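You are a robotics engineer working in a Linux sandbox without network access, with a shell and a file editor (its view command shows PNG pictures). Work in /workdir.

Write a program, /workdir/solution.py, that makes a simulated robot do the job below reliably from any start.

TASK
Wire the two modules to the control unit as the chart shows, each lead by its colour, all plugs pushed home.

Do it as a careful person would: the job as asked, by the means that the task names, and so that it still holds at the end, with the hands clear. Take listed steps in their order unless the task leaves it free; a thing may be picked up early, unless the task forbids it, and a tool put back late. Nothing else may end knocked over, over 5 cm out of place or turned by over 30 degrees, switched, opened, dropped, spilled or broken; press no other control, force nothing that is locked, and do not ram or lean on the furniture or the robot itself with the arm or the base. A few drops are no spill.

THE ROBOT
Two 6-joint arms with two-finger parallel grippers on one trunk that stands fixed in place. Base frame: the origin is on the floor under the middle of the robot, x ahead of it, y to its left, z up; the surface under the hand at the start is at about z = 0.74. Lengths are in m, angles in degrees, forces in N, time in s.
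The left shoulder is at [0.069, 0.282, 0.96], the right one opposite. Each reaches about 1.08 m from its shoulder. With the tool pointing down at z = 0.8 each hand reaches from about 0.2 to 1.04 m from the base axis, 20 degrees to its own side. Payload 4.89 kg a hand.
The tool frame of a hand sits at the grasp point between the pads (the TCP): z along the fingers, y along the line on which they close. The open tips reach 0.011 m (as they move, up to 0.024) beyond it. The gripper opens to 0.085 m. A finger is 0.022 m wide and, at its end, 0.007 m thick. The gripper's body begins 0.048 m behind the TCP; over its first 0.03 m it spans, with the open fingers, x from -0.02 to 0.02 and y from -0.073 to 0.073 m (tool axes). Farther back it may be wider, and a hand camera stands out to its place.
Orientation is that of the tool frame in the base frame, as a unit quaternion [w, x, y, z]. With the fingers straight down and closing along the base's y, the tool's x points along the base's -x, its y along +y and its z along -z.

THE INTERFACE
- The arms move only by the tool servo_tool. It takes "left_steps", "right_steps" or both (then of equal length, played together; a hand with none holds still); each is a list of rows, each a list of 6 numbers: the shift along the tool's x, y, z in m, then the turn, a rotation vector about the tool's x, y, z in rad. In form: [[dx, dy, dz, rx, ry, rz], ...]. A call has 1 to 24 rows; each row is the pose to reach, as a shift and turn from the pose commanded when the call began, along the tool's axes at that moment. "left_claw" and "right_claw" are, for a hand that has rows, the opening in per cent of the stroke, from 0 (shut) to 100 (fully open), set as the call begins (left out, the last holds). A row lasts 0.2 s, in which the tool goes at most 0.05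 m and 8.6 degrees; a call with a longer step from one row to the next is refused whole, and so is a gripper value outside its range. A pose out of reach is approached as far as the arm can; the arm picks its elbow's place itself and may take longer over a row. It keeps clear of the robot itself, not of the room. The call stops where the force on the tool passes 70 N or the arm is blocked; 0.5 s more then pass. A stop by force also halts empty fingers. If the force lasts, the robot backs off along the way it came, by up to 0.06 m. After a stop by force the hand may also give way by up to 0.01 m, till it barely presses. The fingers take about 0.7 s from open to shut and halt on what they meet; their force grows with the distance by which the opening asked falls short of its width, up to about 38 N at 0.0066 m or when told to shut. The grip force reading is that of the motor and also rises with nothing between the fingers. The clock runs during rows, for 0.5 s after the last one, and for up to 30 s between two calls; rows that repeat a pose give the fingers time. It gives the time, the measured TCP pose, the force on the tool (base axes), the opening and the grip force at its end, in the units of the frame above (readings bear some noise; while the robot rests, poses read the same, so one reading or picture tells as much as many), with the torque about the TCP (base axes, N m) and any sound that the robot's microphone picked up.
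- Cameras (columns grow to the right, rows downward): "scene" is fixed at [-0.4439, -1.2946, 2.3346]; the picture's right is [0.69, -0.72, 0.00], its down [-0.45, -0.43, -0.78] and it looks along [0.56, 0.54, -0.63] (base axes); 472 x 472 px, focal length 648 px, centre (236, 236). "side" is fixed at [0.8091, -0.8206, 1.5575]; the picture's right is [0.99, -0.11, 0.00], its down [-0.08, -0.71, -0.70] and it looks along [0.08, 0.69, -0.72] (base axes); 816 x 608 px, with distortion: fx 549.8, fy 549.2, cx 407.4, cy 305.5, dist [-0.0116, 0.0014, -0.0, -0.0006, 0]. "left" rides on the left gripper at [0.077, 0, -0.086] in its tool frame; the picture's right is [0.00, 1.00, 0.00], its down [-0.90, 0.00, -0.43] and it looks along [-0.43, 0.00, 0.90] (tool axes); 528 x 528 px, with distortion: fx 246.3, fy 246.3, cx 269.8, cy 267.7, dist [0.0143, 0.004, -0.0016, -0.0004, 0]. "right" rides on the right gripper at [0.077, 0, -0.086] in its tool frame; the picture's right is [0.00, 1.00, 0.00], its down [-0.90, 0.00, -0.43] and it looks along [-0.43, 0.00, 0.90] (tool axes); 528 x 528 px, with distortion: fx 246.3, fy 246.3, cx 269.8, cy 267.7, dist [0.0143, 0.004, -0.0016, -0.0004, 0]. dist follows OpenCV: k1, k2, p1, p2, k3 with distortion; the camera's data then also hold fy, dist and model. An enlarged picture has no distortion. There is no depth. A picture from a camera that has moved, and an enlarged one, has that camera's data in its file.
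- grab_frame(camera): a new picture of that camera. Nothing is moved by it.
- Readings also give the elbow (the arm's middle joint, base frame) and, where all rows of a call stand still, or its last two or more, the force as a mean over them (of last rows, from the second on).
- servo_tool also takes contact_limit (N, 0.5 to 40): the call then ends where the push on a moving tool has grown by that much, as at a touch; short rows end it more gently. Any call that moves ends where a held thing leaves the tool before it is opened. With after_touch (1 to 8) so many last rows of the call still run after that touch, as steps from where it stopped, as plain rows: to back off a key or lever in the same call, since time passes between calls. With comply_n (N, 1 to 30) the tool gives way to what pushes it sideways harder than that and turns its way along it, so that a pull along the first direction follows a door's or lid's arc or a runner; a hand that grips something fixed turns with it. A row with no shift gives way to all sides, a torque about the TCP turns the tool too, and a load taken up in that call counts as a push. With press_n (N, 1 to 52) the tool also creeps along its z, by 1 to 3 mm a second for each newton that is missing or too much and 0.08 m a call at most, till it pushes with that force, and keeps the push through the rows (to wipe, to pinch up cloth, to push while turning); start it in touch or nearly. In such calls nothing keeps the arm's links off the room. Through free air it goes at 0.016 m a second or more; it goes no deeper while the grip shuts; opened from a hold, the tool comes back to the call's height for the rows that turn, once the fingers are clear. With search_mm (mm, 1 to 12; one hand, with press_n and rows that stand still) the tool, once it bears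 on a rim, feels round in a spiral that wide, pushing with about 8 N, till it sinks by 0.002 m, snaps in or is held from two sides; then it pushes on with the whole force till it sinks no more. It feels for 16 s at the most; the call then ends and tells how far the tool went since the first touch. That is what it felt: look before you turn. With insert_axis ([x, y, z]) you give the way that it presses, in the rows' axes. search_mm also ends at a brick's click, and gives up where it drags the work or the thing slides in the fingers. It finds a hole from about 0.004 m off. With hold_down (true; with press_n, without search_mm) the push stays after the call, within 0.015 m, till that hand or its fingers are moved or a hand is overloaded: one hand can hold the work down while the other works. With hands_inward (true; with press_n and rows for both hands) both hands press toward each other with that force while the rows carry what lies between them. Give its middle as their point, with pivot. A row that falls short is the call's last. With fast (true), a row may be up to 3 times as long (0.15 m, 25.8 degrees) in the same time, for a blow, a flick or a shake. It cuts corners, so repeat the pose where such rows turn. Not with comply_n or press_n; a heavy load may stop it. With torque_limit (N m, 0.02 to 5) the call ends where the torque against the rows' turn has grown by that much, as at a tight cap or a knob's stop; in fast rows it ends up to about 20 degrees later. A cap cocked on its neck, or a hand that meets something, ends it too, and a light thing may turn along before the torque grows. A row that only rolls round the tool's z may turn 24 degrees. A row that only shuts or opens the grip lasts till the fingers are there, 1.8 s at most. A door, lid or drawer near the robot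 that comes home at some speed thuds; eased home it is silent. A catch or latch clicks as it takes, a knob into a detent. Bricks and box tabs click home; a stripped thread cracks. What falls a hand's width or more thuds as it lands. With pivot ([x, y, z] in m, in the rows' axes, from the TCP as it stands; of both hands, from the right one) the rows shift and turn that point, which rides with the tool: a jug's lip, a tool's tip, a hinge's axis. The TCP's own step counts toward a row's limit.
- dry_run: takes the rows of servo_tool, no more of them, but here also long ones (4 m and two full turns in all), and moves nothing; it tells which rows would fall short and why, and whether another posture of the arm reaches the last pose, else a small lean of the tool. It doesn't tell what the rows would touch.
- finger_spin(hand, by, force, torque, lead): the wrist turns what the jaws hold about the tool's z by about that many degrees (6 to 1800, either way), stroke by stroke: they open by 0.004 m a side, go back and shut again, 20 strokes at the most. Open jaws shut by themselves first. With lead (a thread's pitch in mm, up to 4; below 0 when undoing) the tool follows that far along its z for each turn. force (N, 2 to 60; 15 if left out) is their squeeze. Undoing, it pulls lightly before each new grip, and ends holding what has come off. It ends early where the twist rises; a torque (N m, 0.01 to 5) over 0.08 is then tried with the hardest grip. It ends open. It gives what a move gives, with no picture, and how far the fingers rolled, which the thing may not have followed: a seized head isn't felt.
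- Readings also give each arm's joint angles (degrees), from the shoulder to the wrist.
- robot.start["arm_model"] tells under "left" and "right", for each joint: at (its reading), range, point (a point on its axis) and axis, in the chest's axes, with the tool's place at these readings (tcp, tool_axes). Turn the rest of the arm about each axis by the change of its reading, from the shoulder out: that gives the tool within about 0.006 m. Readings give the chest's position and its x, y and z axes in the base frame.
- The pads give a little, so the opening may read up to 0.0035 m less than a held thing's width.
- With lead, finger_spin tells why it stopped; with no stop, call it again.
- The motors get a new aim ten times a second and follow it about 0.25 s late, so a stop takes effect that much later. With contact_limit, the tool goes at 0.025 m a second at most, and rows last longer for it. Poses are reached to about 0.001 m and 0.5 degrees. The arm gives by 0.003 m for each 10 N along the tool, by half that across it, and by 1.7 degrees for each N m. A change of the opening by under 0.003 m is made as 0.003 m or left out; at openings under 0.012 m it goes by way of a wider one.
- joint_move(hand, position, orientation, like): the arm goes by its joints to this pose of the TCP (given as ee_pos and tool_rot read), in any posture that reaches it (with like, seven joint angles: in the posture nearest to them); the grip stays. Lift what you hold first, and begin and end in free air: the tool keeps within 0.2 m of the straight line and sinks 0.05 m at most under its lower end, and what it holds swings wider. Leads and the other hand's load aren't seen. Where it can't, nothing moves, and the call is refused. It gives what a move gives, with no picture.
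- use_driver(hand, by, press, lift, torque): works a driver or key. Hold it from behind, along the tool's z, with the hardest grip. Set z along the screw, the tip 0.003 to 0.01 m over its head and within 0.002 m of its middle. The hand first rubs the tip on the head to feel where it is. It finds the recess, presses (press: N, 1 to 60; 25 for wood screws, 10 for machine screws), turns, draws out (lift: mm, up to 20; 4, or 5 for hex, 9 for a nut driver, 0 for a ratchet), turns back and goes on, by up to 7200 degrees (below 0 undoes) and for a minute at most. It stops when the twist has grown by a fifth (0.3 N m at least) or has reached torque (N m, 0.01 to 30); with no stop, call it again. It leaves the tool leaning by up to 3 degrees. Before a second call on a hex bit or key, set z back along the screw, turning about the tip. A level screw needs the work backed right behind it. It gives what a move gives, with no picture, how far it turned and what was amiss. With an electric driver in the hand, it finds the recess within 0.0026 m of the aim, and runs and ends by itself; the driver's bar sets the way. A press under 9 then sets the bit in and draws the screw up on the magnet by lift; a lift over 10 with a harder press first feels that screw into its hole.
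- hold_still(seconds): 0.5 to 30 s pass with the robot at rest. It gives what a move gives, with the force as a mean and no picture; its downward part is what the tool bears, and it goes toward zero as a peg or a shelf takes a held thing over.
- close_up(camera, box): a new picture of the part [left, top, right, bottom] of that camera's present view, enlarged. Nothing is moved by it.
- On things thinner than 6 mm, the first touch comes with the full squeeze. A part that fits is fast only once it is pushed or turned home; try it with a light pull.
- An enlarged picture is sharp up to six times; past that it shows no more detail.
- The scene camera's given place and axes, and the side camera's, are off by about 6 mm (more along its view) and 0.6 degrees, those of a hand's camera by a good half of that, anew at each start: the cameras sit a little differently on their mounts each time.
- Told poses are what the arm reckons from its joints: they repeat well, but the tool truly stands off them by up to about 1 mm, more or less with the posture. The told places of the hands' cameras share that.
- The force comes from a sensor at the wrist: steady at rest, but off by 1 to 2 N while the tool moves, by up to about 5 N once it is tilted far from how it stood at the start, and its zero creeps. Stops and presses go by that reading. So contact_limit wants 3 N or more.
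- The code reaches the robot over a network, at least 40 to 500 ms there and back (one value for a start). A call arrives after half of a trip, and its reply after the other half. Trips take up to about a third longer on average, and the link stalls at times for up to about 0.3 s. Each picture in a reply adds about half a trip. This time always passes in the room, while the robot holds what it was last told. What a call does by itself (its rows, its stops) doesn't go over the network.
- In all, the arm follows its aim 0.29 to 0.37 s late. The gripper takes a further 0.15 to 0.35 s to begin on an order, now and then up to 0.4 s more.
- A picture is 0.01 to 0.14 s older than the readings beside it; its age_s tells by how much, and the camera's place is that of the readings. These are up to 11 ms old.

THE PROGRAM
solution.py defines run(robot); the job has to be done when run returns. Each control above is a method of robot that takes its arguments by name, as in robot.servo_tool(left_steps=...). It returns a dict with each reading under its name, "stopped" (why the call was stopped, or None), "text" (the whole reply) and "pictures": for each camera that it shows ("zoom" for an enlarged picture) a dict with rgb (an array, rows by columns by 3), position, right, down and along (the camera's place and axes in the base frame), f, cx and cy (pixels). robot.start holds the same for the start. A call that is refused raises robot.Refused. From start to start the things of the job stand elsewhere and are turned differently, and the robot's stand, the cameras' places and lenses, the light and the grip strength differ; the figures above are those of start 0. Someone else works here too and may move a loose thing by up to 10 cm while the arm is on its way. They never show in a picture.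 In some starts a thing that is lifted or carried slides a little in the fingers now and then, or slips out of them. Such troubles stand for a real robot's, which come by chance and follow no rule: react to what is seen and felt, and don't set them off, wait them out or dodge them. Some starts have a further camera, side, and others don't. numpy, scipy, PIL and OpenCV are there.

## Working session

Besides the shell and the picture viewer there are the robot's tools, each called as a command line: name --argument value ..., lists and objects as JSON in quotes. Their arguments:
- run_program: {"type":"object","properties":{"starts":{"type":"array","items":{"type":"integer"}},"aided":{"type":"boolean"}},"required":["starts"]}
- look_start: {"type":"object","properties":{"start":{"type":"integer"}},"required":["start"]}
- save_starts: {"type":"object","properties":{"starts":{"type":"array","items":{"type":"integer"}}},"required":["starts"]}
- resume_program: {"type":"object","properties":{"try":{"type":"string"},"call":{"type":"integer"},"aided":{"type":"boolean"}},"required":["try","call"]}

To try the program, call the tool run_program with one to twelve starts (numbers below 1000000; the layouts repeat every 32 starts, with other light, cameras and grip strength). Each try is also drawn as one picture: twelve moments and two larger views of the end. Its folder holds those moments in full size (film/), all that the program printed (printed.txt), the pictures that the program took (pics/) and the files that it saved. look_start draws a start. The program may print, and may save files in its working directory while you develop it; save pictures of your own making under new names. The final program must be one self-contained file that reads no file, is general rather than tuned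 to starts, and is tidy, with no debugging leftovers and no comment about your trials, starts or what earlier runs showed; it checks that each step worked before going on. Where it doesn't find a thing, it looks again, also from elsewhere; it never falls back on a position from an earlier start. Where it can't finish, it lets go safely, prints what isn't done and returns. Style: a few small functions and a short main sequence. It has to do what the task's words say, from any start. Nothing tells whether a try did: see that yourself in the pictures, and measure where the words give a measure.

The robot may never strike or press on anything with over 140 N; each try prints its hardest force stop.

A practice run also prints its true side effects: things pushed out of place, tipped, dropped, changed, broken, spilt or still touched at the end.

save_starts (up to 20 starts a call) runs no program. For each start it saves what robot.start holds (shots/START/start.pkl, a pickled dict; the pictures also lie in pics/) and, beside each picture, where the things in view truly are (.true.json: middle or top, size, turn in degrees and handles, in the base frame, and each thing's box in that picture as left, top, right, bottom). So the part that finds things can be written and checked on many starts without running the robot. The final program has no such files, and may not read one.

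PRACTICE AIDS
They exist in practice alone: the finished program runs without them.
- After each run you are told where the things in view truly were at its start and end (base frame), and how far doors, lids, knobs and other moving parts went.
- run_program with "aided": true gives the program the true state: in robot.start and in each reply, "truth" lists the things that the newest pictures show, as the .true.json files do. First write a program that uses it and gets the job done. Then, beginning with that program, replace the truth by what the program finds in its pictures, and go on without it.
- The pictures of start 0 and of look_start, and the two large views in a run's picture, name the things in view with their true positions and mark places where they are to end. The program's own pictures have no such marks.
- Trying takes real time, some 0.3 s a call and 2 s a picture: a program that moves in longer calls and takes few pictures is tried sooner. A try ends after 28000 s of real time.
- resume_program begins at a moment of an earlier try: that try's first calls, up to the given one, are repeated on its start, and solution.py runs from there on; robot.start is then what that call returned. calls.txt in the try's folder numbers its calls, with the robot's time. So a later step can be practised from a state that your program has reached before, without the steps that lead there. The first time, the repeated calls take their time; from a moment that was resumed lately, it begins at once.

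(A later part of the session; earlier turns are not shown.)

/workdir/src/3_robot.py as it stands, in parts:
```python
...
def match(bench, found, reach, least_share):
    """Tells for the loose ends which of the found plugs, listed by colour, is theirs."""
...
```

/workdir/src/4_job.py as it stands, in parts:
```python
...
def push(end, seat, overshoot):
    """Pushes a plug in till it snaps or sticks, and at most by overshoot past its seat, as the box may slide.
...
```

run_program --starts '[6,7,8,9,10,11,12,13,14,15,4,33]' --aided true

```text
start 6: the program ran to its end; ended at 739 s after 377 calls; force stops 0; side effects: none; picture: runs/011_start6/film.png
truly, at the start (base frame, m): red lead middle [0.959, 0.412, 0.744]; red plug middle [0.877, 0.473, 0.748], turned 73.0 degrees; red plug middle [0.857, 0.405, 0.748], turned 73.0 degrees; blue lead middle [0.761, 0.115, 0.743]; blue plug middle [0.717, 0.396, 0.748], turned 8.0 degrees; blue plug middle [0.817, -0.163, 0.748], turned -174.0 degrees; black lead middle [1.004, -0.466, 0.744]; black plug middle [0.944, -0.384, 0.748], turned 56.0 degrees; black plug middle [0.905, -0.442, 0.748], turned 56.0 degrees; blue lead middle [0.747, -0.011, 0.744]; blue plug middle [0.709, 0.273, 0.748], turned 8.0 degrees; blue plug middle [0.787, -0.295, 0.748], turned -172.0 degrees; orange lead middle [0.778, -0.107, 0.744]; orange plug middle [0.823, 0.174, 0.748], turned -14.0 degrees; orange plug middle [0.754, -0.391, 0.748], turned 173.0 degrees
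truly, at the end (base frame, m): red lead middle [0.753, 0.114, 0.766]; red plug middle [0.856, 0.05, 0.783], turned -90.0 degrees; red plug middle [0.829, 0.188, 0.783], turned -90.0 degrees; blue lead middle [0.726, 0.049, 0.758]; blue plug middle [0.833, 0.234, 0.783], turned -92.0 degrees; blue plug middle [0.855, -0.136, 0.783], turned -94.0 degrees; black lead middle [0.773, -0.156, 0.769]; black plug middle [0.845, -0.27, 0.783], turned -97.0 degrees; black plug middle [0.856, -0.051, 0.783], turned -89.0 degrees; blue lead middle [0.711, 0.134, 0.759]; blue plug middle [0.835, 0.279, 0.783], turned -92.0 degrees; blue plug middle [0.857, 0.0, 0.783], turned -90.0 degrees; orange lead middle [0.723, -0.043, 0.759]; orange plug middle [0.827, 0.144, 0.783], turned -92.0 degrees; orange plug middle [0.848, -0.226, 0.783], turned -93.0 degrees
 #377 real time 15:14:31 1184 {servo_tool: 1030, grab_frame: 25, close_up: 88}

start 7: the program ran to its end; ended at 856 s after 480 calls; force stops 0; side effects: none; picture: runs/011_start7/film.png
truly, at the start (base frame, m): red lead middle [0.887, 0.407, 0.744]; red plug middle [0.802, 0.462, 0.748], turned 77.0 degrees; red plug middle [0.786, 0.394, 0.748], turned 77.0 degrees; blue lead middle [0.747, -0.075, 0.743]; blue plug middle [0.796, 0.207, 0.748], turned -10.0 degrees; blue plug middle [0.696, -0.357, 0.748], turned 170.0 degrees; black lead middle [0.963, -0.356, 0.744]; black plug middle [0.861, -0.36, 0.748], turned 113.0 degrees; black plug middle [0.888, -0.425, 0.748], turned 113.0 degrees; blue lead middle [0.679, 0.122, 0.744]; blue plug middle [0.657, 0.408, 0.748], turned 4.0 degrees; blue plug middle [0.72, -0.16, 0.748], turned -166.0 degrees; orange lead middle [0.699, 0.039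, 0.743]; orange plug middle [0.734, 0.32, 0.748], turned -7.0 degrees; orange plug middle [0.665, -0.242, 0.748], turned 177.0 degrees
truly, at the end (base frame, m): red lead middle [0.764, 0.124, 0.765]; red plug middle [0.85, 0.047, 0.783], turned -95.0 degrees; red plug middle [0.855, 0.194, 0.783], turned -89.0 degrees; blue lead middle [0.717, 0.143, 0.757]; blue plug middle [0.857, 0.284, 0.783], turned -90.0 degrees; blue plug middle [0.849, -0.003, 0.783], turned -94.0 degrees; black lead middle [0.802, -0.176, 0.773]; black plug middle [0.854, -0.285, 0.783], turned -92.0 degrees; black plug middle [0.843, -0.053, 0.783], turned -92.0 degrees; blue lead middle [0.744, 0.042, 0.764]; blue plug middle [0.857, 0.239, 0.783], turned -90.0 degrees; blue plug middle [0.856, -0.15, 0.783], turned -90.0 degrees; orange lead middle [0.748, -0.043, 0.758]; orange plug middle [0.855, 0.15, 0.783], turned -90.0 degrees; orange plug middle [0.855, -0.24, 0.783], turned -90.0 degrees
the black plug for unit - can't be taken the right way
the black plug for unit - can't be taken the right way
stopped in row 7 (left hand): the held thing left the tool; the commanded pose is now the measured one
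stopped in row 6 (right hand): the held thing left the tool; the commanded pose is now the measured one
the blue plug for unit LINK slipped out #480 real time 15:13:52 1311 {servo_tool: 1136, grab_frame: 34, close_up: 90}

start 8: the program ran to its end; ended at 610 s after 386 calls; force stops 0; side effects: none; picture: runs/011_start8/film.png
truly, at the start (base frame, m): red lead middle [0.914, 0.331, 0.744]; red plug middle [0.812, 0.333, 0.748], turned 109.0 degrees; red plug middle [0.835, 0.267, 0.748], turned 109.0 degrees; blue lead middle [0.774, -0.074, 0.743]; blue plug middle [0.764, 0.212, 0.748], turned 2.0 degrees; blue plug middle [0.782, -0.36, 0.748], turned -178.0 degrees; black lead middle [0.897, -0.512, 0.744]; black plug middle [0.802, -0.474, 0.748], turned 88.0 degrees; black plug middle [0.8, -0.544, 0.748], turned 88.0 degrees; blue lead middle [0.662, -0.166, 0.743]; blue plug middle [0.691, 0.119, 0.748], turned -6.0 degrees; blue plug middle [0.633, -0.451, 0.748], turned 174.0 degrees; orange lead middle [0.717, -0.096, 0.743]; orange plug middle [0.727, 0.188, 0.748], turned -2.0 degrees; orange plug middle [0.708, -0.381, 0.748], turned 178.0 degrees
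truly, at the end (base frame, m): red lead middle [0.744, 0.021, 0.766]; red plug middle [0.832, -0.045, 0.783], turned -91.0 degrees; red plug middle [0.838, 0.085, 0.783], turned -87.0 degrees; blue lead middle [0.717, -0.051, 0.758]; blue plug middle [0.837, 0.13, 0.783], turned -87.0 degrees; blue plug middle [0.839, -0.235, 0.783], turned -97.0 degrees; black lead middle [0.75, -0.252, 0.768]; black plug middle [0.822, -0.368, 0.783], turned -99.0 degrees; black plug middle [0.831, -0.145, 0.783], turned -89.0 degrees; blue lead middle [0.698, 0.038, 0.759]; blue plug middle [0.835, 0.175, 0.783], turned -87.0 degrees; blue plug middle [0.833, -0.095, 0.783], turned -90.0 degrees; orange lead middle [0.715, -0.138, 0.76]; orange plug middle [0.84, 0.04, 0.783], turned -87.0 degrees; orange plug middle [0.827, -0.325, 0.783], turned -96.0 degrees
stopped in row 6 (right hand): the held thing left the tool; the commanded pose is now the measured one
the blue plug for unit LINK slipped out #386 real time 15:13:52 1083 {servo_tool: 953, grab_frame: 21, close_up: 68}

start 9: the program ran to its end; ended at 1908 s after 884 calls; force stops 11, the hardest at 116 N; side effects: ws red lead a on the floor; ws red lead b on the floor; ws link1 lead a on the floor; ws link1 lead b on the floor; ws link2 lead a on the floor; ws link2 lead b on the floor; picture: runs/011_start9/film.png
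truly, at the start (base frame, m): red lead middle [1.018, 0.529, 0.744]; red plug middle [0.917, 0.535, 0.748], turned 106.0 degrees; red plug middle [0.936, 0.468, 0.748], turned 106.0 degrees; blue lead middle [0.743, 0.049, 0.743]; blue plug middle [0.791, 0.332, 0.748], turned -10.0 degrees; blue plug middle [0.694, -0.233, 0.748], turned 170.0 degrees; black lead middle [0.875, -0.378, 0.744]; black plug middle [0.811, -0.299, 0.748], turned 59.0 degrees; black plug middle [0.775, -0.359, 0.748], turned 59.0 degrees; blue lead middle [0.751, 0.249, 0.743]; blue plug middle [0.821, 0.527, 0.748], turned -14.0 degrees; blue plug middle [0.682, -0.028, 0.748], turned 166.0 degrees; orange lead middle [0.758, -0.034, 0.743]; orange plug middle [0.808, 0.246, 0.748], turned -10.0 degrees; orange plug middle [0.71, -0.315, 0.748], turned 170.0 degrees; first string module middle [0.947, 0.319, 0.786], turned -91.0 degrees
truly, at the end (base frame, m): red lead middle [0.439, 0.289, 0.013]; red plug middle [0.387, 0.375, 0.011], turned 68.0 degrees; red plug middle [0.508, 0.351, 0.008], turned 23.0 degrees; blue lead middle [0.647, -0.233, 0.007]; blue plug middle [0.594, -0.119, 0.009], turned 159.0 degrees; blue plug middle [0.477, -0.165, 0.008], turned -168.0 degrees; black lead middle [0.737, 0.07, 0.769]; black plug middle [0.793, 0.035, 0.778], turned -143.0 degrees; black plug middle [0.797, 0.058, 0.788], turned -42.0 degrees; blue lead middle [0.577, -0.218, 0.005]; blue plug middle [0.595, -0.083, 0.011], turned -57.0 degrees; blue plug middle [0.522, -0.068, 0.009], turned -96.0 degrees; orange lead middle [0.644, -0.036, 0.008]; orange plug middle [0.455, 0.008, 0.015], turned 175.0 degrees; orange plug middle [0.617, 0.09, 0.008], turned -107.0 degrees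; first string module middle [0.634, 0.296, 0.785], turned 14.0 degrees
Not done: the orange plug for A - isn't home.
Not done: the orange plug for B + isn't home.
Not done: the blue plug for A OUT isn't home.
Not done: the blue plug for B IN isn't home.
Not done: the blue plug for A IN isn't home.
Not done: the blue plug for unit LINK isn't home. #884 real time 15:13:53 2632 {servo_tool: 1971, grab_frame: 163, close_up: 52}

start 10: the program ran to its end; ended at 688 s after 395 calls; force stops 0; side effects: none; picture: runs/011_start10/film.png
truly, at the start (base frame, m): red lead middle [0.925, 0.386, 0.744]; red plug middle [0.828, 0.413, 0.748], turned 94.0 degrees; red plug middle [0.832, 0.344, 0.748], turned 94.0 degrees; blue lead middle [0.769, -0.01, 0.743]; blue plug middle [0.741, 0.275, 0.748], turned 5.0 degrees; blue plug middle [0.796, -0.295, 0.748], turned -175.0 degrees; black lead middle [0.859, -0.529, 0.744]; black plug middle [0.805, -0.443, 0.748], turned 53.0 degrees; black plug middle [0.762, -0.499, 0.748], turned 53.0 degrees; blue lead middle [0.694, -0.003, 0.743]; blue plug middle [0.683, 0.283, 0.748], turned 2.0 degrees; blue plug middle [0.706, -0.29, 0.748], turned -178.0 degrees; orange lead middle [0.723, -0.129, 0.744]; orange plug middle [0.785, 0.148, 0.748], turned -19.0 degrees; orange plug middle [0.682, -0.411, 0.748], turned 172.0 degrees
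truly, at the end (base frame, m): red lead middle [0.749, 0.052, 0.765]; red plug middle [0.831, -0.019, 0.783], turned -88.0 degrees; red plug middle [0.844, 0.127, 0.783], turned -81.0 degrees; blue lead middle [0.73, -0.028, 0.758]; blue plug middle [0.84, 0.172, 0.783], turned -82.0 degrees; blue plug middle [0.841, -0.205, 0.783], turned -90.0 degrees; black lead middle [0.757, -0.229, 0.769]; black plug middle [0.835, -0.338, 0.783], turned -95.0 degrees; black plug middle [0.836, -0.119, 0.783], turned -85.0 degrees; blue lead middle [0.7, 0.065, 0.759]; blue plug middle [0.834, 0.217, 0.783], turned -82.0 degrees; blue plug middle [0.835, -0.069, 0.783], turned -87.0 degrees; orange lead middle [0.729, -0.107, 0.76]; orange plug middle [0.85, 0.083, 0.783], turned -82.0 degrees; orange plug middle [0.837, -0.294, 0.783], turned -92.0 degrees
stopped in row 6 (right hand): the held thing left the tool; the commanded pose is now the measured one #395 real time 15:14:12 1159 {servo_tool: 1020, grab_frame: 22, close_up: 75}

start 11: the program ran to its end; ended at 722 s after 405 calls; force stops 0; side effects: none; picture: runs/011_start11/film.png
truly, at the start (base frame, m): red lead middle [1.035, 0.38, 0.744]; red plug middle [0.946, 0.428, 0.748], turned 82.0 degrees; red plug middle [0.936, 0.359, 0.748], turned 82.0 degrees; blue lead middle [0.812, -0.017, 0.743]; blue plug middle [0.812, 0.27, 0.748], turned 0.0 degrees; blue plug middle [0.81, -0.303, 0.748], turned 180.0 degrees; black lead middle [1.007, -0.409, 0.744]; black plug middle [0.908, -0.383, 0.748], turned 96.0 degrees; black plug middle [0.915, -0.453, 0.748], turned 96.0 degrees; blue lead middle [0.67, 0.041, 0.743]; blue plug middle [0.681, 0.328, 0.748], turned -2.0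 degrees; blue plug middle [0.659, -0.245, 0.748], turned 178.0 degrees; orange lead middle [0.76, 0.019, 0.743]; orange plug middle [0.76, 0.304, 0.748], turned 0.0 degrees; orange plug middle [0.762, -0.265, 0.748], turned -180.0 degrees
truly, at the end (base frame, m): red lead middle [0.759, 0.117, 0.767]; red plug middle [0.855, 0.05, 0.783], turned -90.0 degrees; red plug middle [0.841, 0.194, 0.783], turned -86.0 degrees; blue lead middle [0.722, 0.044, 0.758]; blue plug middle [0.841, 0.239, 0.783], turned -87.0 degrees; blue plug middle [0.831, -0.149, 0.783], turned -93.0 degrees; black lead middle [0.766, -0.16, 0.771]; black plug middle [0.822, -0.282, 0.783], turned -96.0 degrees; black plug middle [0.855, -0.051, 0.783], turned -89.0 degrees; blue lead middle [0.713, 0.136, 0.759]; blue plug middle [0.838, 0.284, 0.783], turned -87.0 degrees; orange lead middle [0.723, -0.044, 0.76]; orange plug middle [0.844, 0.149, 0.783], turned -87.0 degrees; orange plug middle [0.825, -0.239, 0.783], turned -93.0 degrees
stopped in row 6 (right hand): the held thing left the tool; the commanded pose is now the measured one #405 real time 15:14:34 1169 {servo_tool: 1003, grab_frame: 30, close_up: 92}

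start 12: the program ran to its end; ended at 544 s after 364 calls; force stops 0; side effects: none; picture: runs/011_start12/film.png
truly, at the start (base frame, m): red lead middle [1.007, 0.431, 0.744]; red plug middle [0.934, 0.502, 0.748], turned 66.0 degrees; red plug middle [0.906, 0.438, 0.748], turned 66.0 degrees; blue lead middle [0.723, -0.043, 0.744]; blue plug middle [0.814, 0.225, 0.748], turned -27.0 degrees; blue plug middle [0.675, -0.323, 0.748], turned 171.0 degrees; black lead middle [0.865, -0.329, 0.744]; black plug middle [0.765, -0.347, 0.748], turned 121.0 degrees; black plug middle [0.801, -0.408, 0.748], turned 121.0 degrees; blue lead middle [0.681, 0.068, 0.743]; blue plug middle [0.676, 0.355, 0.748], turned 3.0 degrees; blue plug middle [0.669, -0.218, 0.748], turned 175.0 degrees; orange lead middle [0.771, 0.06, 0.743]; orange plug middle [0.753, 0.34, 0.748], turned -6.0 degrees; orange plug middle [0.801, -0.221, 0.748], turned -178.0 degrees; first string module middle [0.965, 0.26, 0.786], turned -86.0 degrees
truly, at the end (base frame, m): red lead middle [0.762, 0.162, 0.768]; red plug middle [0.856, 0.1, 0.783], turned -91.0 degrees; red plug middle [0.851, 0.23, 0.783], turned -85.0 degrees; blue lead middle [0.722, 0.086, 0.758]; blue plug middle [0.85, 0.275, 0.783], turned -86.0 degrees; blue plug middle [0.824, -0.105, 0.783], turned -88.0 degrees; black lead middle [0.771, -0.116, 0.773]; black plug middle [0.827, -0.239, 0.783], turned -91.0 degrees; black plug middle [0.856, 0.0, 0.783], turned -89.0 degrees; blue lead middle [0.716, 0.177, 0.758]; blue plug middle [0.847, 0.32, 0.783], turned -86.0 degrees; blue plug middle [0.857, 0.05, 0.783], turned -89.0 degrees; orange lead middle [0.728, -0.006, 0.762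]; orange plug middle [0.854, 0.185, 0.783], turned -86.0 degrees; orange plug middle [0.826, -0.195, 0.783], turned -88.0 degrees
 #364 real time 15:14:34 1013 {servo_tool: 898, grab_frame: 19, close_up: 60}

start 13: the program ran to its end; ended at 630 s after 404 calls; force stops 0; side effects: none; picture: runs/011_start13/film.png
truly, at the start (base frame, m): red lead middle [0.984, 0.437, 0.744]; red plug middle [0.885, 0.415, 0.748], turned 123.0 degrees; red plug middle [0.923, 0.356, 0.748], turned 123.0 degrees; blue lead middle [0.821, -0.01, 0.743]; blue plug middle [0.837, 0.276, 0.748], turned -3.0 degrees; blue plug middle [0.803, -0.296, 0.748], turned 177.0 degrees; black lead middle [0.909, -0.426, 0.744]; black plug middle [0.812, -0.396, 0.748], turned 93.0 degrees; black plug middle [0.816, -0.466, 0.748], turned 93.0 degrees; blue lead middle [0.781, 0.091, 0.743]; blue plug middle [0.771, 0.377, 0.748], turned 3.0 degrees; blue plug middle [0.774, -0.196, 0.748], turned 175.0 degrees; orange lead middle [0.709, 0.024, 0.743]; orange plug middle [0.744, 0.307, 0.748], turned -7.0 degrees; orange plug middle [0.677, -0.259, 0.748], turned 173.0 degrees; second string module middle [0.957, -0.211, 0.786], turned -94.0 degrees
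truly, at the end (base frame, m): red lead middle [0.762, 0.126, 0.768]; red plug middle [0.854, 0.062, 0.783], turned -94.0 degrees; red plug middle [0.852, 0.189, 0.783], turned -87.0 degrees; blue lead middle [0.72, 0.118, 0.758]; blue plug middle [0.851, 0.279, 0.783], turned -87.0 degrees; blue plug middle [0.853, 0.011, 0.783], turned -92.0 degrees; black lead middle [0.768, -0.149, 0.769]; black plug middle [0.836, -0.269, 0.783], turned -98.0 degrees; black plug middle [0.848, -0.039, 0.783], turned -91.0 degrees; blue lead middle [0.734, 0.058, 0.759]; blue plug middle [0.853, 0.234, 0.783], turned -88.0 degrees; blue plug middle [0.849, -0.135, 0.783], turned -95.0 degrees; orange lead middle [0.73, -0.036, 0.761]; orange plug middle [0.854, 0.144, 0.783], turned -88.0 degrees; orange plug middle [0.84, -0.225, 0.783], turned -94.0 degrees
stopped in row 6 (right hand): the held thing left the tool; the commanded pose is now the measured one
the blue plug for unit LINK slipped out #404 real time 15:14:12 1183 {servo_tool: 1052, grab_frame: 24, close_up: 69}

start 14: the program ran to its end; ended at 762 s after 495 calls; force stops 0; side effects: none; picture: runs/011_start14/film.png
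truly, at the start (base frame, m): red lead middle [0.936, 0.391, 0.744]; red plug middle [0.846, 0.437, 0.748], turned 83.0 degrees; red plug middle [0.837, 0.367, 0.748], turned 83.0 degrees; blue lead middle [0.779, 0.067, 0.743]; blue plug middle [0.762, 0.353, 0.748], turned 3.0 degrees; blue plug middle [0.794, -0.219, 0.748], turned -177.0 degrees; black lead middle [1.026, -0.385, 0.744]; black plug middle [0.928, -0.412, 0.748], turned 126.0 degrees; black plug middle [0.969, -0.469, 0.748], turned 126.0 degrees; blue lead middle [0.682, 0.024, 0.743]; blue plug middle [0.687, 0.311, 0.748], turned 1.0 degrees; blue plug middle [0.677, -0.262, 0.748], turned 179.0 degrees; orange lead middle [0.736, -0.049, 0.743]; orange plug middle [0.678, 0.23, 0.748], turned 13.0 degrees; orange plug middle [0.795, -0.328, 0.748], turned -168.0 degrees; first string module middle [0.928, 0.224, 0.786], turned -84.0 degrees
truly, at the end (base frame, m): red lead middle [0.806, -0.181, 0.799]; red plug middle [0.822, -0.056, 0.776], turned -6.0 degrees; red plug middle [0.754, -0.137, 0.787], turned 22.0 degrees; blue lead middle [0.756, -0.228, 0.779]; blue plug middle [0.71, -0.15, 0.785], turned 21.0 degrees; blue plug middle [0.827, -0.177, 0.783], turned -90.0 degrees; black lead middle [0.76, -0.217, 0.762]; black plug middle [0.824, -0.311, 0.783], turned -93.0 degrees; black plug middle [0.856, -0.117, 0.783], turned -69.0 degrees; blue lead middle [0.714, -0.242, 0.762]; blue plug middle [0.668, -0.166, 0.784], turned 20.0 degrees; blue plug middle [0.841, -0.076, 0.785], turned -52.0 degrees; orange lead middle [0.703, -0.221, 0.792]; orange plug middle [0.795, -0.12, 0.788], turned 20.0 degrees; orange plug middle [0.751, -0.13, 0.749], turned 111.0 degrees;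 second string module middle [0.94, -0.245, 0.786], turned -91.0 degrees
  File "solution.py", line 863, in let_go
    hand.move(raised(hand.pose, 0.07), step=0.025)
    ~~~~~~~~~^^^^^^^^^^^^^^^^^^^^^^^^^^^^^^^^^^^^^
  File "solution.py", line 461, in move
    raise Retry("the arm fell short of its goal")
<run_path>.Retry: the arm fell short of its goal #495 real time 15:13:53 1617 {servo_tool: 1450, grab_frame: 44, close_up: 67}

start 15: the program ran to its end; ended at 582 s after 388 calls; force stops 0; side effects: none; picture: runs/011_start15/film.png
truly, at the start (base frame, m): red lead middle [0.912, 0.481, 0.744]; red plug middle [0.812, 0.461, 0.748], turned 121.0 degrees; red plug middle [0.848, 0.401, 0.748], turned 121.0 degrees; blue lead middle [0.79, 0.077, 0.743]; blue plug middle [0.767, 0.363, 0.748], turned 4.0 degrees; blue plug middle [0.811, -0.209, 0.748], turned -176.0 degrees; black lead middle [1.022, -0.454, 0.744]; black plug middle [0.94, -0.393, 0.748], turned 73.0 degrees; black plug middle [0.92, -0.46, 0.748], turned 73.0 degrees; blue lead middle [0.67, 0.017, 0.743]; blue plug middle [0.665, 0.303, 0.748], turned 1.0 degrees; blue plug middle [0.675, -0.27, 0.748], turned -179.0 degrees; orange lead middle [0.762, -0.078, 0.743]; orange plug middle [0.763, 0.206, 0.748], turned 0.0 degrees; orange plug middle [0.764, -0.363, 0.748], turned -180.0 degrees
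truly, at the end (base frame, m): red lead middle [0.749, 0.116, 0.767]; red plug middle [0.855, 0.051, 0.782], turned -92.0 degrees; red plug middle [0.82, 0.196, 0.783], turned -89.0 degrees; blue lead middle [0.731, 0.041, 0.758]; blue plug middle [0.821, 0.241, 0.783], turned -89.0 degrees; blue plug middle [0.857, -0.15, 0.783], turned -90.0 degrees; black lead middle [0.782, -0.167, 0.77]; black plug middle [0.855, -0.284, 0.783], turned -93.0 degrees; black plug middle [0.855, -0.051, 0.783], turned -87.0 degrees; blue lead middle [0.704, 0.137, 0.759]; blue plug middle [0.821, 0.286, 0.783], turned -89.0 degrees; blue plug middle [0.857, 0.0, 0.783], turned -90.0 degrees; orange lead middle [0.73, -0.05, 0.758]; orange plug middle [0.82, 0.151, 0.783], turned -89.0 degrees; orange plug middle [0.855, -0.24, 0.783], turned -90.0 degrees
 #388 real time 15:14:12 1013 {servo_tool: 890, grab_frame: 19, close_up: 64}

start 4: the program ran to its end; ended at 529 s after 356 calls; force stops 0; side effects: none; picture: runs/011_start4/film.png
truly, at the start (base frame, m): red lead middle [0.992, 0.337, 0.744]; red plug middle [0.905, 0.389, 0.748], turned 79.0 degrees; red plug middle [0.891, 0.321, 0.748], turned 79.0 degrees; blue lead middle [0.788, 0.056, 0.743]; blue plug middle [0.744, 0.339, 0.748], turned 9.0 degrees; blue plug middle [0.83, -0.228, 0.748], turned -171.0 degrees; black lead middle [0.948, -0.459, 0.744]; black plug middle [0.846, -0.459, 0.748], turned 110.0 degrees; black plug middle [0.87, -0.524, 0.748], turned 110.0 degrees; blue lead middle [0.666, 0.039, 0.743]; blue plug middle [0.648, 0.325, 0.748], turned 4.0 degrees; blue plug middle [0.684, -0.247, 0.748], turned -176.0 degrees; orange lead middle [0.724, -0.16, 0.743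]; orange plug middle [0.742, 0.124, 0.748], turned -3.0 degrees; orange plug middle [0.709, -0.444, 0.748], turned 177.0 degrees
truly, at the end (base frame, m): red lead middle [0.739, 0.058, 0.767]; red plug middle [0.85, -0.003, 0.783], turned -92.0 degrees; red plug middle [0.804, 0.138, 0.783], turned -89.0 degrees; blue lead middle [0.693, 0.081, 0.757]; blue plug middle [0.805, 0.228, 0.783], turned -89.0 degrees; blue plug middle [0.85, -0.053, 0.783], turned -91.0 degrees; black lead middle [0.777, -0.218, 0.771]; black plug middle [0.854, -0.334, 0.783], turned -93.0 degrees; black plug middle [0.848, -0.104, 0.783], turned -90.0 degrees; blue lead middle [0.718, -0.015, 0.761]; blue plug middle [0.805, 0.183, 0.783], turned -89.0 degrees; blue plug middle [0.856, -0.2, 0.783], turned -90.0 degrees; orange lead middle [0.721, -0.106, 0.758]; orange plug middle [0.805, 0.093, 0.783], turned -89.0 degrees; orange plug middle [0.855, -0.29, 0.783], turned -90.0 degrees
 #356 real time 15:14:12 942 {servo_tool: 830, grab_frame: 17, close_up: 57}

start 33: the program ran to its end; ended at 699 s after 378 calls; force stops 0; side effects: none; picture: runs/011_start33/film.png
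truly, at the start (base frame, m): red lead middle [0.925, 0.476, 0.744]; red plug middle [0.826, 0.5, 0.748], turned 97.0 degrees; red plug middle [0.834, 0.43, 0.748], turned 97.0 degrees; blue lead middle [0.784, 0.145, 0.743]; blue plug middle [0.77, 0.431, 0.748], turned 3.0 degrees; blue plug middle [0.795, -0.142, 0.748], turned -177.0 degrees; black lead middle [0.948, -0.358, 0.744]; black plug middle [0.846, -0.368, 0.748], turned 116.0 degrees; black plug middle [0.877, -0.431, 0.748], turned 116.0 degrees; blue lead middle [0.698, 0.163, 0.744]; blue plug middle [0.712, 0.449, 0.748], turned -3.0 degrees; blue plug middle [0.697, -0.123, 0.748], turned -177.0 degrees; orange lead middle [0.697, -0.003, 0.743]; orange plug middle [0.744, 0.278, 0.748], turned -9.0 degrees; orange plug middle [0.653, -0.284, 0.748], turned 171.0 degrees; second string module middle [0.952, -0.162, 0.786], turned -90.0 degrees
truly, at the end (base frame, m): red lead middle [0.755, 0.161, 0.765]; red plug middle [0.856, 0.1, 0.783], turned -91.0 degrees; red plug middle [0.834, 0.235, 0.783], turned -90.0 degrees; blue lead middle [0.715, 0.184, 0.758]; blue plug middle [0.839, 0.326, 0.783], turned -92.0 degrees; blue plug middle [0.857, 0.05, 0.783], turned -89.0 degrees; black lead middle [0.772, -0.111, 0.771]; black plug middle [0.837, -0.229, 0.783], turned -93.0 degrees; black plug middle [0.856, 0.0, 0.783], turned -89.0 degrees; blue lead middle [0.724, 0.096, 0.759]; blue plug middle [0.837, 0.28, 0.783], turned -91.0 degrees; blue plug middle [0.839, -0.094, 0.783], turned -90.0 degrees; orange lead middle [0.723, 0.004, 0.758]; orange plug middle [0.833, 0.191, 0.783], turned -92.0 degrees; orange plug middle [0.837, -0.184, 0.783], turned -90.0 degrees
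the red plug for A + isn't seen in the fingers #378 real time 15:14:34 1174 {servo_tool: 1027, grab_frame: 26, close_up: 83}
```

```bash
cd /workdir; cat > tmp/brief.py <<'E'
import sys,re
for f in sys.argv[1:]:
    print('=====',f); out=[];push=[]
    for l in open(f):
        l=l.rstrip()
        m=re.match(r'#(\d+)\s+push (\S+) \[\s*(\S+)\s+(\S+)\s+(\S+)\s*\](.*)',l)
        if m:
            mo=re.findall(r'-?\d+\.\d*',m[6])
            push.append('%s:%.0f,%.0f,%.0f%s'%(m[2],-float(m[3]),float(m[4]),float(m[5]),'!' if 'True' in m[6] else '(%.0f,%.0f)'%(100*float(mo[1]),100*float(mo[2])))); continue
        if push: print('      push',' '.join(push)); push=[]
        if re.search(r'calibrated|survey \d \[\]|lined up',l): continue
        m=re.search(r'examine .*\] \[([\d.]+)\]$',l)
        if m and float(m[1])>.75 and l.count('|')==1: continue
        print(re.sub(r' plug for| width.*','',l)[:170])
E
python3 tmp/brief.py runs/011_start9/log.txt | head -90; grep calibrated runs/011_start9/log.txt
```

```text
===== runs/011_start9/log.txt
#28 == clear blue A OUT [792.0 329.2 747.1|81 -2 -4]
#34   gripped left 0.0301 off [-0.4 -0.2 -0.4|0 -0 -0] [ 0.1  0.2 -0.3] yaw -90 tilt 15 tips 10.6
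#34   lay blue A OUT [687.0 329.2 748.0|100 0 0] cost 0.026
#36    STOP left stopped in row 2 (left hand): the force on the tool changed  [0.4 0.1 0.6]
#43 == clear orange A - [810.1 246.3 747.0|79 1 -1]
#49   gripped left 0.0301 off [-0.5 0.3 -0.2|-0 0 -0] [ 0.2 -0.3 -0.1] yaw -90 tilt 15 tips 10.4
#49   lay orange A - [690.1 226.3 748.0|103 0 0] cost 0.03
#58 == connect red unit + 0
#59 make_ready red unit + [917.6 533.1 748.0|-164 0 0] turn 164
#65   gripped left 0.0167 off [0.2 0.4 0.5|0 0 0] [0.7 0.4 0.1] yaw 180 tilt 15 tips 0.9
#65   lay red unit + [765.6 521.1 748.0|-80 0 0] cost 0.0
#78   gripped left 0.0167 off [0.5 -1.1 -0.1|-0 -0 -0] [-1.  -0.2  0.5] yaw 0 tilt 15 tips 1.4
#80   box unit [0.2 -2.9 0.8|-0 0 0] 0.53
#83   hold [0.5 -2.4 1.9|0 -0 -0] 0.69 true <0.9 -0.8 0.3 tilt 90>
      push 7.1:9,2,4(8,0) 5.3:14,1,5(9,0) 4.6:20,-0,5(6,2) -0.1:14,1,3!
#92   box unit [1.2 0.7 1.0|-0 0 0] 0.69
#92   is_home red unit + [-0.3 -0.2 -0.2|1 -0 -0] 0.93 true <0.2 1.1 -0.2 tilt 91>
#92 == connect red A + 0
#99   examine red A + [739.9 281.4 750.2|54 1 0] [0.6] [740.1 282.4 750.6|55 8 6] 0.68 <-0.2 1.3 0.3 tilt 79>
#101   gripped left 0.0167 off [0.2 0.1 0.8|-0 -0 0] [ 0.3 -0.2 -0.3] yaw 0 tilt 15 tips 6.2
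#103   box A [-0.0 -0.1 1.2|-0 0 0] 0.62
#106   hold [-1.2 -1.2 0.9|0 -0 -0] 0.67 true <-0.3 0.0 -0.8 tilt 91>
      push 7.3:11,1,4(-5,5) 6.2:16,1,4(-4,6) 2.7:14,0,4!
#115   box A [-0.0 0.2 1.2|0 0 0] 0.7
#115   is_home red A + [-0.5 -0.0 0.2|0 1 0] 0.97 true <-0.2 1.4 -0.4 tilt 91>
#117 == connect black unit - 0
#119 make_ready black unit - [775.8 -358.3 748.0|150 0 0] turn 150
#126   gripped right 0.0167 off [0.3 0.4 -0.7|-0 0 0] [0.9 0.5 0.9] yaw 0 tilt 15 tips 2.0
#126   lay black unit - [770.8 -318.9 748.0|80 0 0] cost 0.01
#139   gripped right 0.0167 off [-0.0 -0.0 -0.2|0 -0 0] [0.3 0.3 0. ] yaw 0 tilt 15 tips 1.6
#142   box unit [-0.4 3.2 0.8|-0 0 0] 0.54
#145   hold [0.0 0.6 1.0|0 -0 -0] 0.69 true <0.1 -0.3 0.4 tilt 90>
      push 5.7:8,-1,3(1,-1) 4.6:14,-2,2(3,-4) 1.6:12,-2,2(-1,-3) -0.1:17,-2,3!
#155   box unit [-0.2 0.3 1.0|0 0 0] 0.67
#155   is_home black unit - [0.1 0.1 -0.4|-0 1 -0] 0.53 true <-0.1 -0.6 -0.2 tilt 90>
#155 == connect black B - 0
#164   gripped right 0.0167 off [-0.4 -0.1 -1.0|-0 0 -0] [-1.1 -0.2  0.1] yaw 0 tilt 15 tips 2.6
#166   box B [-0.4 0.8 0.6|-0 0 0] 0.45
#169   hold [-0.8 0.7 0.9|0 0 -0] 0.67 true <-0.0 0.0 -0.2 tilt 90>
      push 6.3:9,-0,4(11,-1) 5.1:16,0,5(2,-2) 4.2:22,-1,7(7,-1) 0.1:20,-2,4!
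#179   box B [0.1 -0.2 0.8|0 0 0] 0.57
#179   is_home black B - [0.3 0.2 -0.5|0 0 -0] 0.58 true <0.2 -0.3 -0.0 tilt 90>
#179 == connect orange A - 0
#184   examine orange A - [699.8 229.3 749.0|101 -0 -0] [0.71]
a move was refused: the rows must be a list of 1 to 24 entries
#187 == connect orange A - 1
#195    STOP left stopped in row 24 (left hand): the force on the tool changed [0.  0.9 0.4]
#197   gripped left 0.0 off [-2.6 0.7 -8.2|-15 -1 -4] [-2.7  0.5  9.4] yaw 0 tilt 15 tips 15.4
the fingers didn't close squarely on the orange A -
#199 == connect orange A - 2
#204   examine orange A - [701.2 231.7 748.6|103 -1 -1] [0.67]
#208   gripped left 0.017 off [0.2 0.3 -0.7|-0 0 1] [ 0.6 -0.1  0.1] yaw 0 tilt 15 tips 7.5
#210   box A [-0.3 0.7 0.8|-0 0 0] 0.44
#213   hold [0.4 -1.1 1.6|0 0 -0] 0.78 true <0.2 0.3 -0.0 tilt 90>
      push 6.1:8,1,3(-0,2) 4.9:14,1,4(-8,2) 1.2:11,-0,4!
the arm fell short of its goal
#220 == connect orange A - 3
the arm fell short of its goal
#224 == sort_blue_leads 0
the arm fell short of its goal
#225 == sort_blue_leads 1
the arm fell short of its goal
#229 == sort_blue_leads 2
the arm fell short of its goal
#234 == sort_blue_leads 3
the arm fell short of its goal
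#235 == connect orange B + 0
#236    HEARD heard: thud, thud, thud, thud
the arm fell short of its goal
#248 == connect orange B + 1
#251    HEARD heard: pop, pop, pop, thud, thud
the arm fell short of its goal
#251 == connect orange B + 2
#273 survey 10 [orange B +] {blue: [([659.0 212.5 747.6|14 -1 -9], 0.62), ([607.7 218.8 748.0|128 -1 -1], 0.48), ([818.3 126.3 747.7|-43 -1 2], 0.47), ([605.2 159.4 747.7
the orange B + isn't seen
#279 == connect orange B + 3
#302 survey 10 [orange B +] {blue: [([658.9 212.5 747.7|14 -0 -9], 0.62), ([635.7 231.0 748.0|-101 0 2], 0.5), ([607.6 218.7 747.7|129 -0 -1], 0.48), ([818.4 125.6 747.9|
the orange B + isn't seen
#310   box A [7.3 6.8 -0.5|-10 0 0] 0.04
#311   search_box A None 0
box A isn't where it was
#314   box unit [0.8 -0.2 0.1|1 0 0] 0.01
#315   search_box unit [772.6 108.6 741.2|34 0 0] 0.07
box unit isn't where it was
#318   box unit [-5.3 2.4 -0.0|2 0 0] 0.01
#319   search_box unit [753.2 83.9 741.0|18 0 0] 0.04
box unit isn't where it was
#321   box B [9.4 8.9 0.3|0 0 0] 0.04
#322   search_box B None 0
#23 calibrated [1.   0.98 0.99 0.5  1.   0.72 1.   1.  ] {unit: [861.2 97.1 740.0|6 0 0], A: [846.5 319.2 740.0|-1 0 0], B: [870.0 -117.0 740.0|0 0 0]} [array([-3.3,  3.1, -3.3,  1. ,  2.5, -5.8]), array([ 2.1, -1.9,  5.1, -0.1, -0.2, -5.5])]
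```

```bash
cd /workdir; python3 tmp/brief.py runs/011_start14/log.txt | grep -v "push\|is_home" | head -110
```

```text
===== runs/011_start14/log.txt
#27 == clear blue unit LINK [795.4 -216.3 746.8|-88 -2 4]
#33   gripped right 0.03 off [-0.3 0.1 -0.2|0 0 0] [ 0.5 -0.2  1.3] yaw 90 tilt 15 tips 10.4
#33   lay blue unit LINK [655.4 -216.3 748.0|-111 0 0] cost 0.035
#43 == connect red unit + 0
#45 make_ready red unit + [845.5 436.4 748.0|173 0 0] turn 187
#51   gripped left 0.0168 off [0.3 0.5 0.1|0 0 -0] [-0.6 -0.5  1.3] yaw 180 tilt 15 tips 1.4
#51   lay red unit + [738.2 425.8 748.0|-80 0 0] cost 0.0
#64   gripped left 0.0168 off [0.2 0.3 0.2|-0 -0 0] [-0.4 -0.6  0.9] yaw 0 tilt 15 tips 1.2
#67   box unit [-0.3 -0.3 1.2|-0 0 0] 0.55
#70   hold [0.7 0.4 0.8|-0 0 -0] 0.72 true <-0.4 0.6 -0.5 tilt 90>
#83   box unit [6.9 1.6 1.3|-1 0 0] 0.69
#83 == connect red A + 0
#92   gripped left 0.0168 off [0.0 0.1 -0.2|-0 -0 0] [ 0.7 -0.4  0.1] yaw 0 tilt 15 tips 1.6
#94   box A [-0.3 0.2 1.0|-0 0 0] 0.61
#97   hold [0.8 0.0 1.4|0 0 -0] 0.75 true <-0.7 0.2 0.3 tilt 89>
#106   box A [0.1 -0.0 0.8|0 0 0] 0.71
#108 == connect black unit - 0
#110 make_ready black unit - [970.1 -468.7 748.0|-143 0 0] turn 217
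#116   gripped right 0.0168 off [-0.3 0.4 0.3|-0 -0 0] [0.1 0.2 0.9] yaw 180 tilt 15 tips 1.2
#116   lay black unit - [747.4 -414.1 748.0|80 0 0] cost 0.0
#129   gripped right 0.0168 off [-0.2 -0.1 -0.0|-0 -0 0] [-0.2 -0.5  1. ] yaw 0 tilt 15 tips 1.5
#132   box unit [-0.6 1.1 0.7|0 0 0] 0.55
#135   hold [-0.8 0.1 1.3|0 -0 -0] 0.72 true <-1.5 0.4 0.6 tilt 90>
#145   box unit [6.9 -1.2 1.0|1 0 0] 0.66
#148   gripped right 0.0171 off [0.1 -0.2 0.6|-0 -0 -0] [ 0.  -0.2  0.8] yaw 0 tilt 15 tips 36.1
#157   box unit [2.5 -0.4 0.9|0 0 0] 0.66
#157 == connect black B - 0
#164 make_ready black B - [688.1 -275.0 748.0|-91 0 0] turn 91
#166   examine black B - [685.4 -273.4 749.3|-88 -0 2] [0.47] [686.3 -273.0 750.7|-84 3 27] 0.82 <-1.2 -0.6 1.7 tilt 84>
#168   examine black B - [685.8 -272.9 751.1|-87 3 2] [0.46] [685.8 -272.3 752.5|-81 8 29] 0.67 <-0.4 -0.9 -0.1 tilt 84>
#170   gripped right 0.03 off [-0.3 -0.0 -0.3|0 -0 0] [ 0.3 -0.1  1.7] yaw 90 tilt 15 tips 12.7
#170   lay black B - [707.4 -295.0 748.0|-45 0 0] cost 0.068
the arm fell short of its goal
#174    STOP right stopped in row 1 (right hand): the force on the tool changed [0.9 0.6 4.1]
#177 == connect black B - 1
#186   gripped right 0.0168 off [0.1 0.1 0.0|0 -0 0] [0.5 0.5 0.4] yaw 0 tilt 15 tips 6.9
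#188   box B [-0.8 0.7 0.7|-0 0 0] 0.46
#191   hold [0.2 0.3 1.2|-0 1 -0] 0.75 true <-0.8 0.2 0.4 tilt 88>
#201   box B [0.1 0.3 1.0|0 0 0] 0.55
#201 == connect orange A - 0
#209   gripped left 0.0168 off [-0.3 0.3 0.3|0 0 -0] [ 0.4 -0.2  0.1] yaw 0 tilt 15 tips 6.7
#211   box A [-0.2 0.8 0.7|-0 0 0] 0.44
#214   hold [1.2 0.6 1.2|0 0 -0] 0.67 true <0.2 0.8 0.4 tilt 90>
#227   box A [-0.0 -0.2 1.3|-0 0 0] 0.53
#227 == sort_blue_leads 0
#238   gripped right 0.0171 off [-0.6 -0.1 -0.0|-0 0 -0] [ 1.   0.1 -0.6] yaw 0 tilt 25 tips 7.3
#243   tug [0.0127 0.0105]
#246   tug [0.0154 0.0301]
#249   tug [0.0318 0.0497]
#252   tug [0.049  0.0696]
#255   tug [0.0696 0.0894]
#258   tug [0.0879 0.1092]
the blue leads can't be told apart
#260    STOP right stopped in row 1 (right hand): the force on the tool changed [0.6 0.9 0.5]
#263 == sort_blue_leads 1
#268 make_ready blue unit LINK [653.7 -344.9 748.0|-108 0 0] turn 108
#272   examine blue unit LINK [654.1 -343.2 749.1|-108 3 1] [0.69] [653.3 -342.8 750.1|-109 3 7] 0.79 <-0.2 0.0 -1.0 tilt 87>
#274   gripped right 0.03 off [-0.3 -0.0 0.3|0 0 0] [0.7 0.4 1.2] yaw 90 tilt 15 tips 9.9
#274   lay blue unit LINK [707.0 -384.9 748.0|-80 0 0] cost 0.044
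#287   gripped right 0.0168 off [-0.0 0.5 -0.3|-0 0 -0] [0.7 0.2 0.1] yaw 0 tilt 15 tips 1.7
#290   tug [0.     0.0176]
#290   blue order blue A OUT blue B IN
#290 == take_both_ends 0
#294   examine blue A OUT [726.5 164.0 748.1|85 -0 -0] [0.73]
#297    STOP left stopped in row 3 (left hand): the force on the tool changed  [ 0.9  0.8 -0.7]
#299   gripped left 0.0036 off [-2.2 -0.7 -6.0|0 -0 -0] [ 2.5  0.9 -0.9] yaw 0 tilt 15 tips 13.4
the fingers didn't close squarely on the blue A OUT
#305 == take_both_ends 1
#315    STOP left stopped in row 4 (left hand): the force on the tool changed  [0.  0.1 0.4]
#317   gripped left 0.0168 off [-2.2 0.8 -7.7|0 -0 0] [-1.5  0.1 -0.9] yaw 0 tilt 15 tips 9.4
#326   gripped right 0.0171 off [-0.2 0.0 -0.5|-0 -0 -0] [0.5 0.3 0.4] yaw 0 tilt 15 tips 2.0
#327    HEARD heard: thud stopped in row 5 (left hand): the held thing lef
#327    STOP left stopped in row 5 (left hand): the held thing left the tool;  [ 0.2  0.8 -1.2]
stopped in row 5 (left hand): the held thing left the tool; the commanded pose is now the measured one
#333 == take_both_ends 2
#341   gripped left 0.0168 off [-0.0 0.2 -0.2|0 0 -0] [0.7 0.6 0. ] yaw 0 tilt 15 tips 1.6
#346   examine blue B IN [675.7 -427.9 749.1|-86 2 -0] [0.78] [675.7 -427.6 750.5|-86 11 -0] 0.95 <-0.0 0.2 -0.3 tilt 80>
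#348   examine blue B IN [675.8 -428.4 749.6|-86 1 0] [0.75] [675.6 -428.9 749.9|-87 8 -3] 0.89 <-1.4 0.3 0.1 tilt 80>
#350   gripped right 0.0168 off [0.6 0.1 0.7|0 0 0] [-0.2 -0.2  0.9] yaw 0 tilt 15 tips 4.4
#351 == connect blue B IN 0
#353   box B [1.2 -1.9 1.3|0 0 0] 0.46
#356   hold [-0.8 0.3 0.9|-0 0 0] 0.75 true <-2.2 -0.4 0.7 tilt 88>
#368   box B [-0.3 0.4 1.2|-0 0 0] 0.56
#368 == connect blue A OUT 0
#371   box A [-1.1 0.4 1.5|1 0 0] 0.06
#372   search_box A [820.2 226.2 741.0|2 0 0] 0.68
#375   hold [0.6 0.3 1.7|0 0 -0] 0.75 true <-0.4 -0.5 0.6 tilt 90>
#386   box A [0.3 -0.3 1.1|0 0 0] 0.61
#386 == take_both_ends 0
#395   gripped left 0.0168 off [0.7 -0.8 0.1|-0 0 0] [0.3 0.3 0.1] yaw 0 tilt 15 tips 6.7
#403   gripped right 0.0168 off [-0.2 -0.3 -0.0|-0 0 -0] [0.6 0.8 0. ] yaw 0 tilt 15 tips 1.5
#404    STOP left stopped in row 6 (right hand): the held thing left the tool; [ 0.5  0.2 -0.9]
stopped in row 6 (right hand): the held thing left the tool; the commanded pose is now the measured one
the blue unit LINK slipped out
#412 == take_both_ends 1
#421   gripped left 0.0168 off [-0.5 -0.3 -0.0|-0 -0 0] [ 0.1  0.2 -0.6] yaw 0 tilt 15 tips 1.6
#430   gripped right 0.0171 off [0.0 -0.0 -0.2|-0 -0 0] [0.2 0.5 0.2] yaw 0 tilt 15 tips 1.6
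#431 == connect blue unit LINK 0
#433   box unit [0.5 -0.9 0.8|0 0 0] 0.67
#436   hold [-0.4 0.0 1.1|0 0 -0] 0.69 true <-0.2 -0.2 -0.4 tilt 90>
#448   box unit [3.8 0.7 1.1|-0 0 0] 0.78
#448 == connect blue A IN 0
#451   box A [0.1 -0.1 0.8|-0 0 0] 0.37
#454   hold [0.2 0.1 0.5|0 0 -0] 0.67 true <-0.7 0.1 -0.8 tilt 90>
#464   box A [-0.0 -0.3 1.2|-0 0 0] 0.5
#464 == connect orange B + 0
#487   examine orange B + [718.4 164.4 747.2|-82 -0 1] [0.43] [717.7 165.6 748.8|-83 -0 89] 0.83 <-0.4 -0.8 -0.3 tilt 90>
#490   examine orange B + [718.4 163.5 746.8|-82 -0 -1] [0.48] [717.7 164.9 747.8|-83 -5 87] 0.77 <-1.0 0.3 -0.4 tilt 90>
#492   gripped right 0.016 off [0.1 0.4 -1.3|-0 -0 -0] [1.3 0.4 1.8] yaw 0 tilt 7 tips 8.2
```

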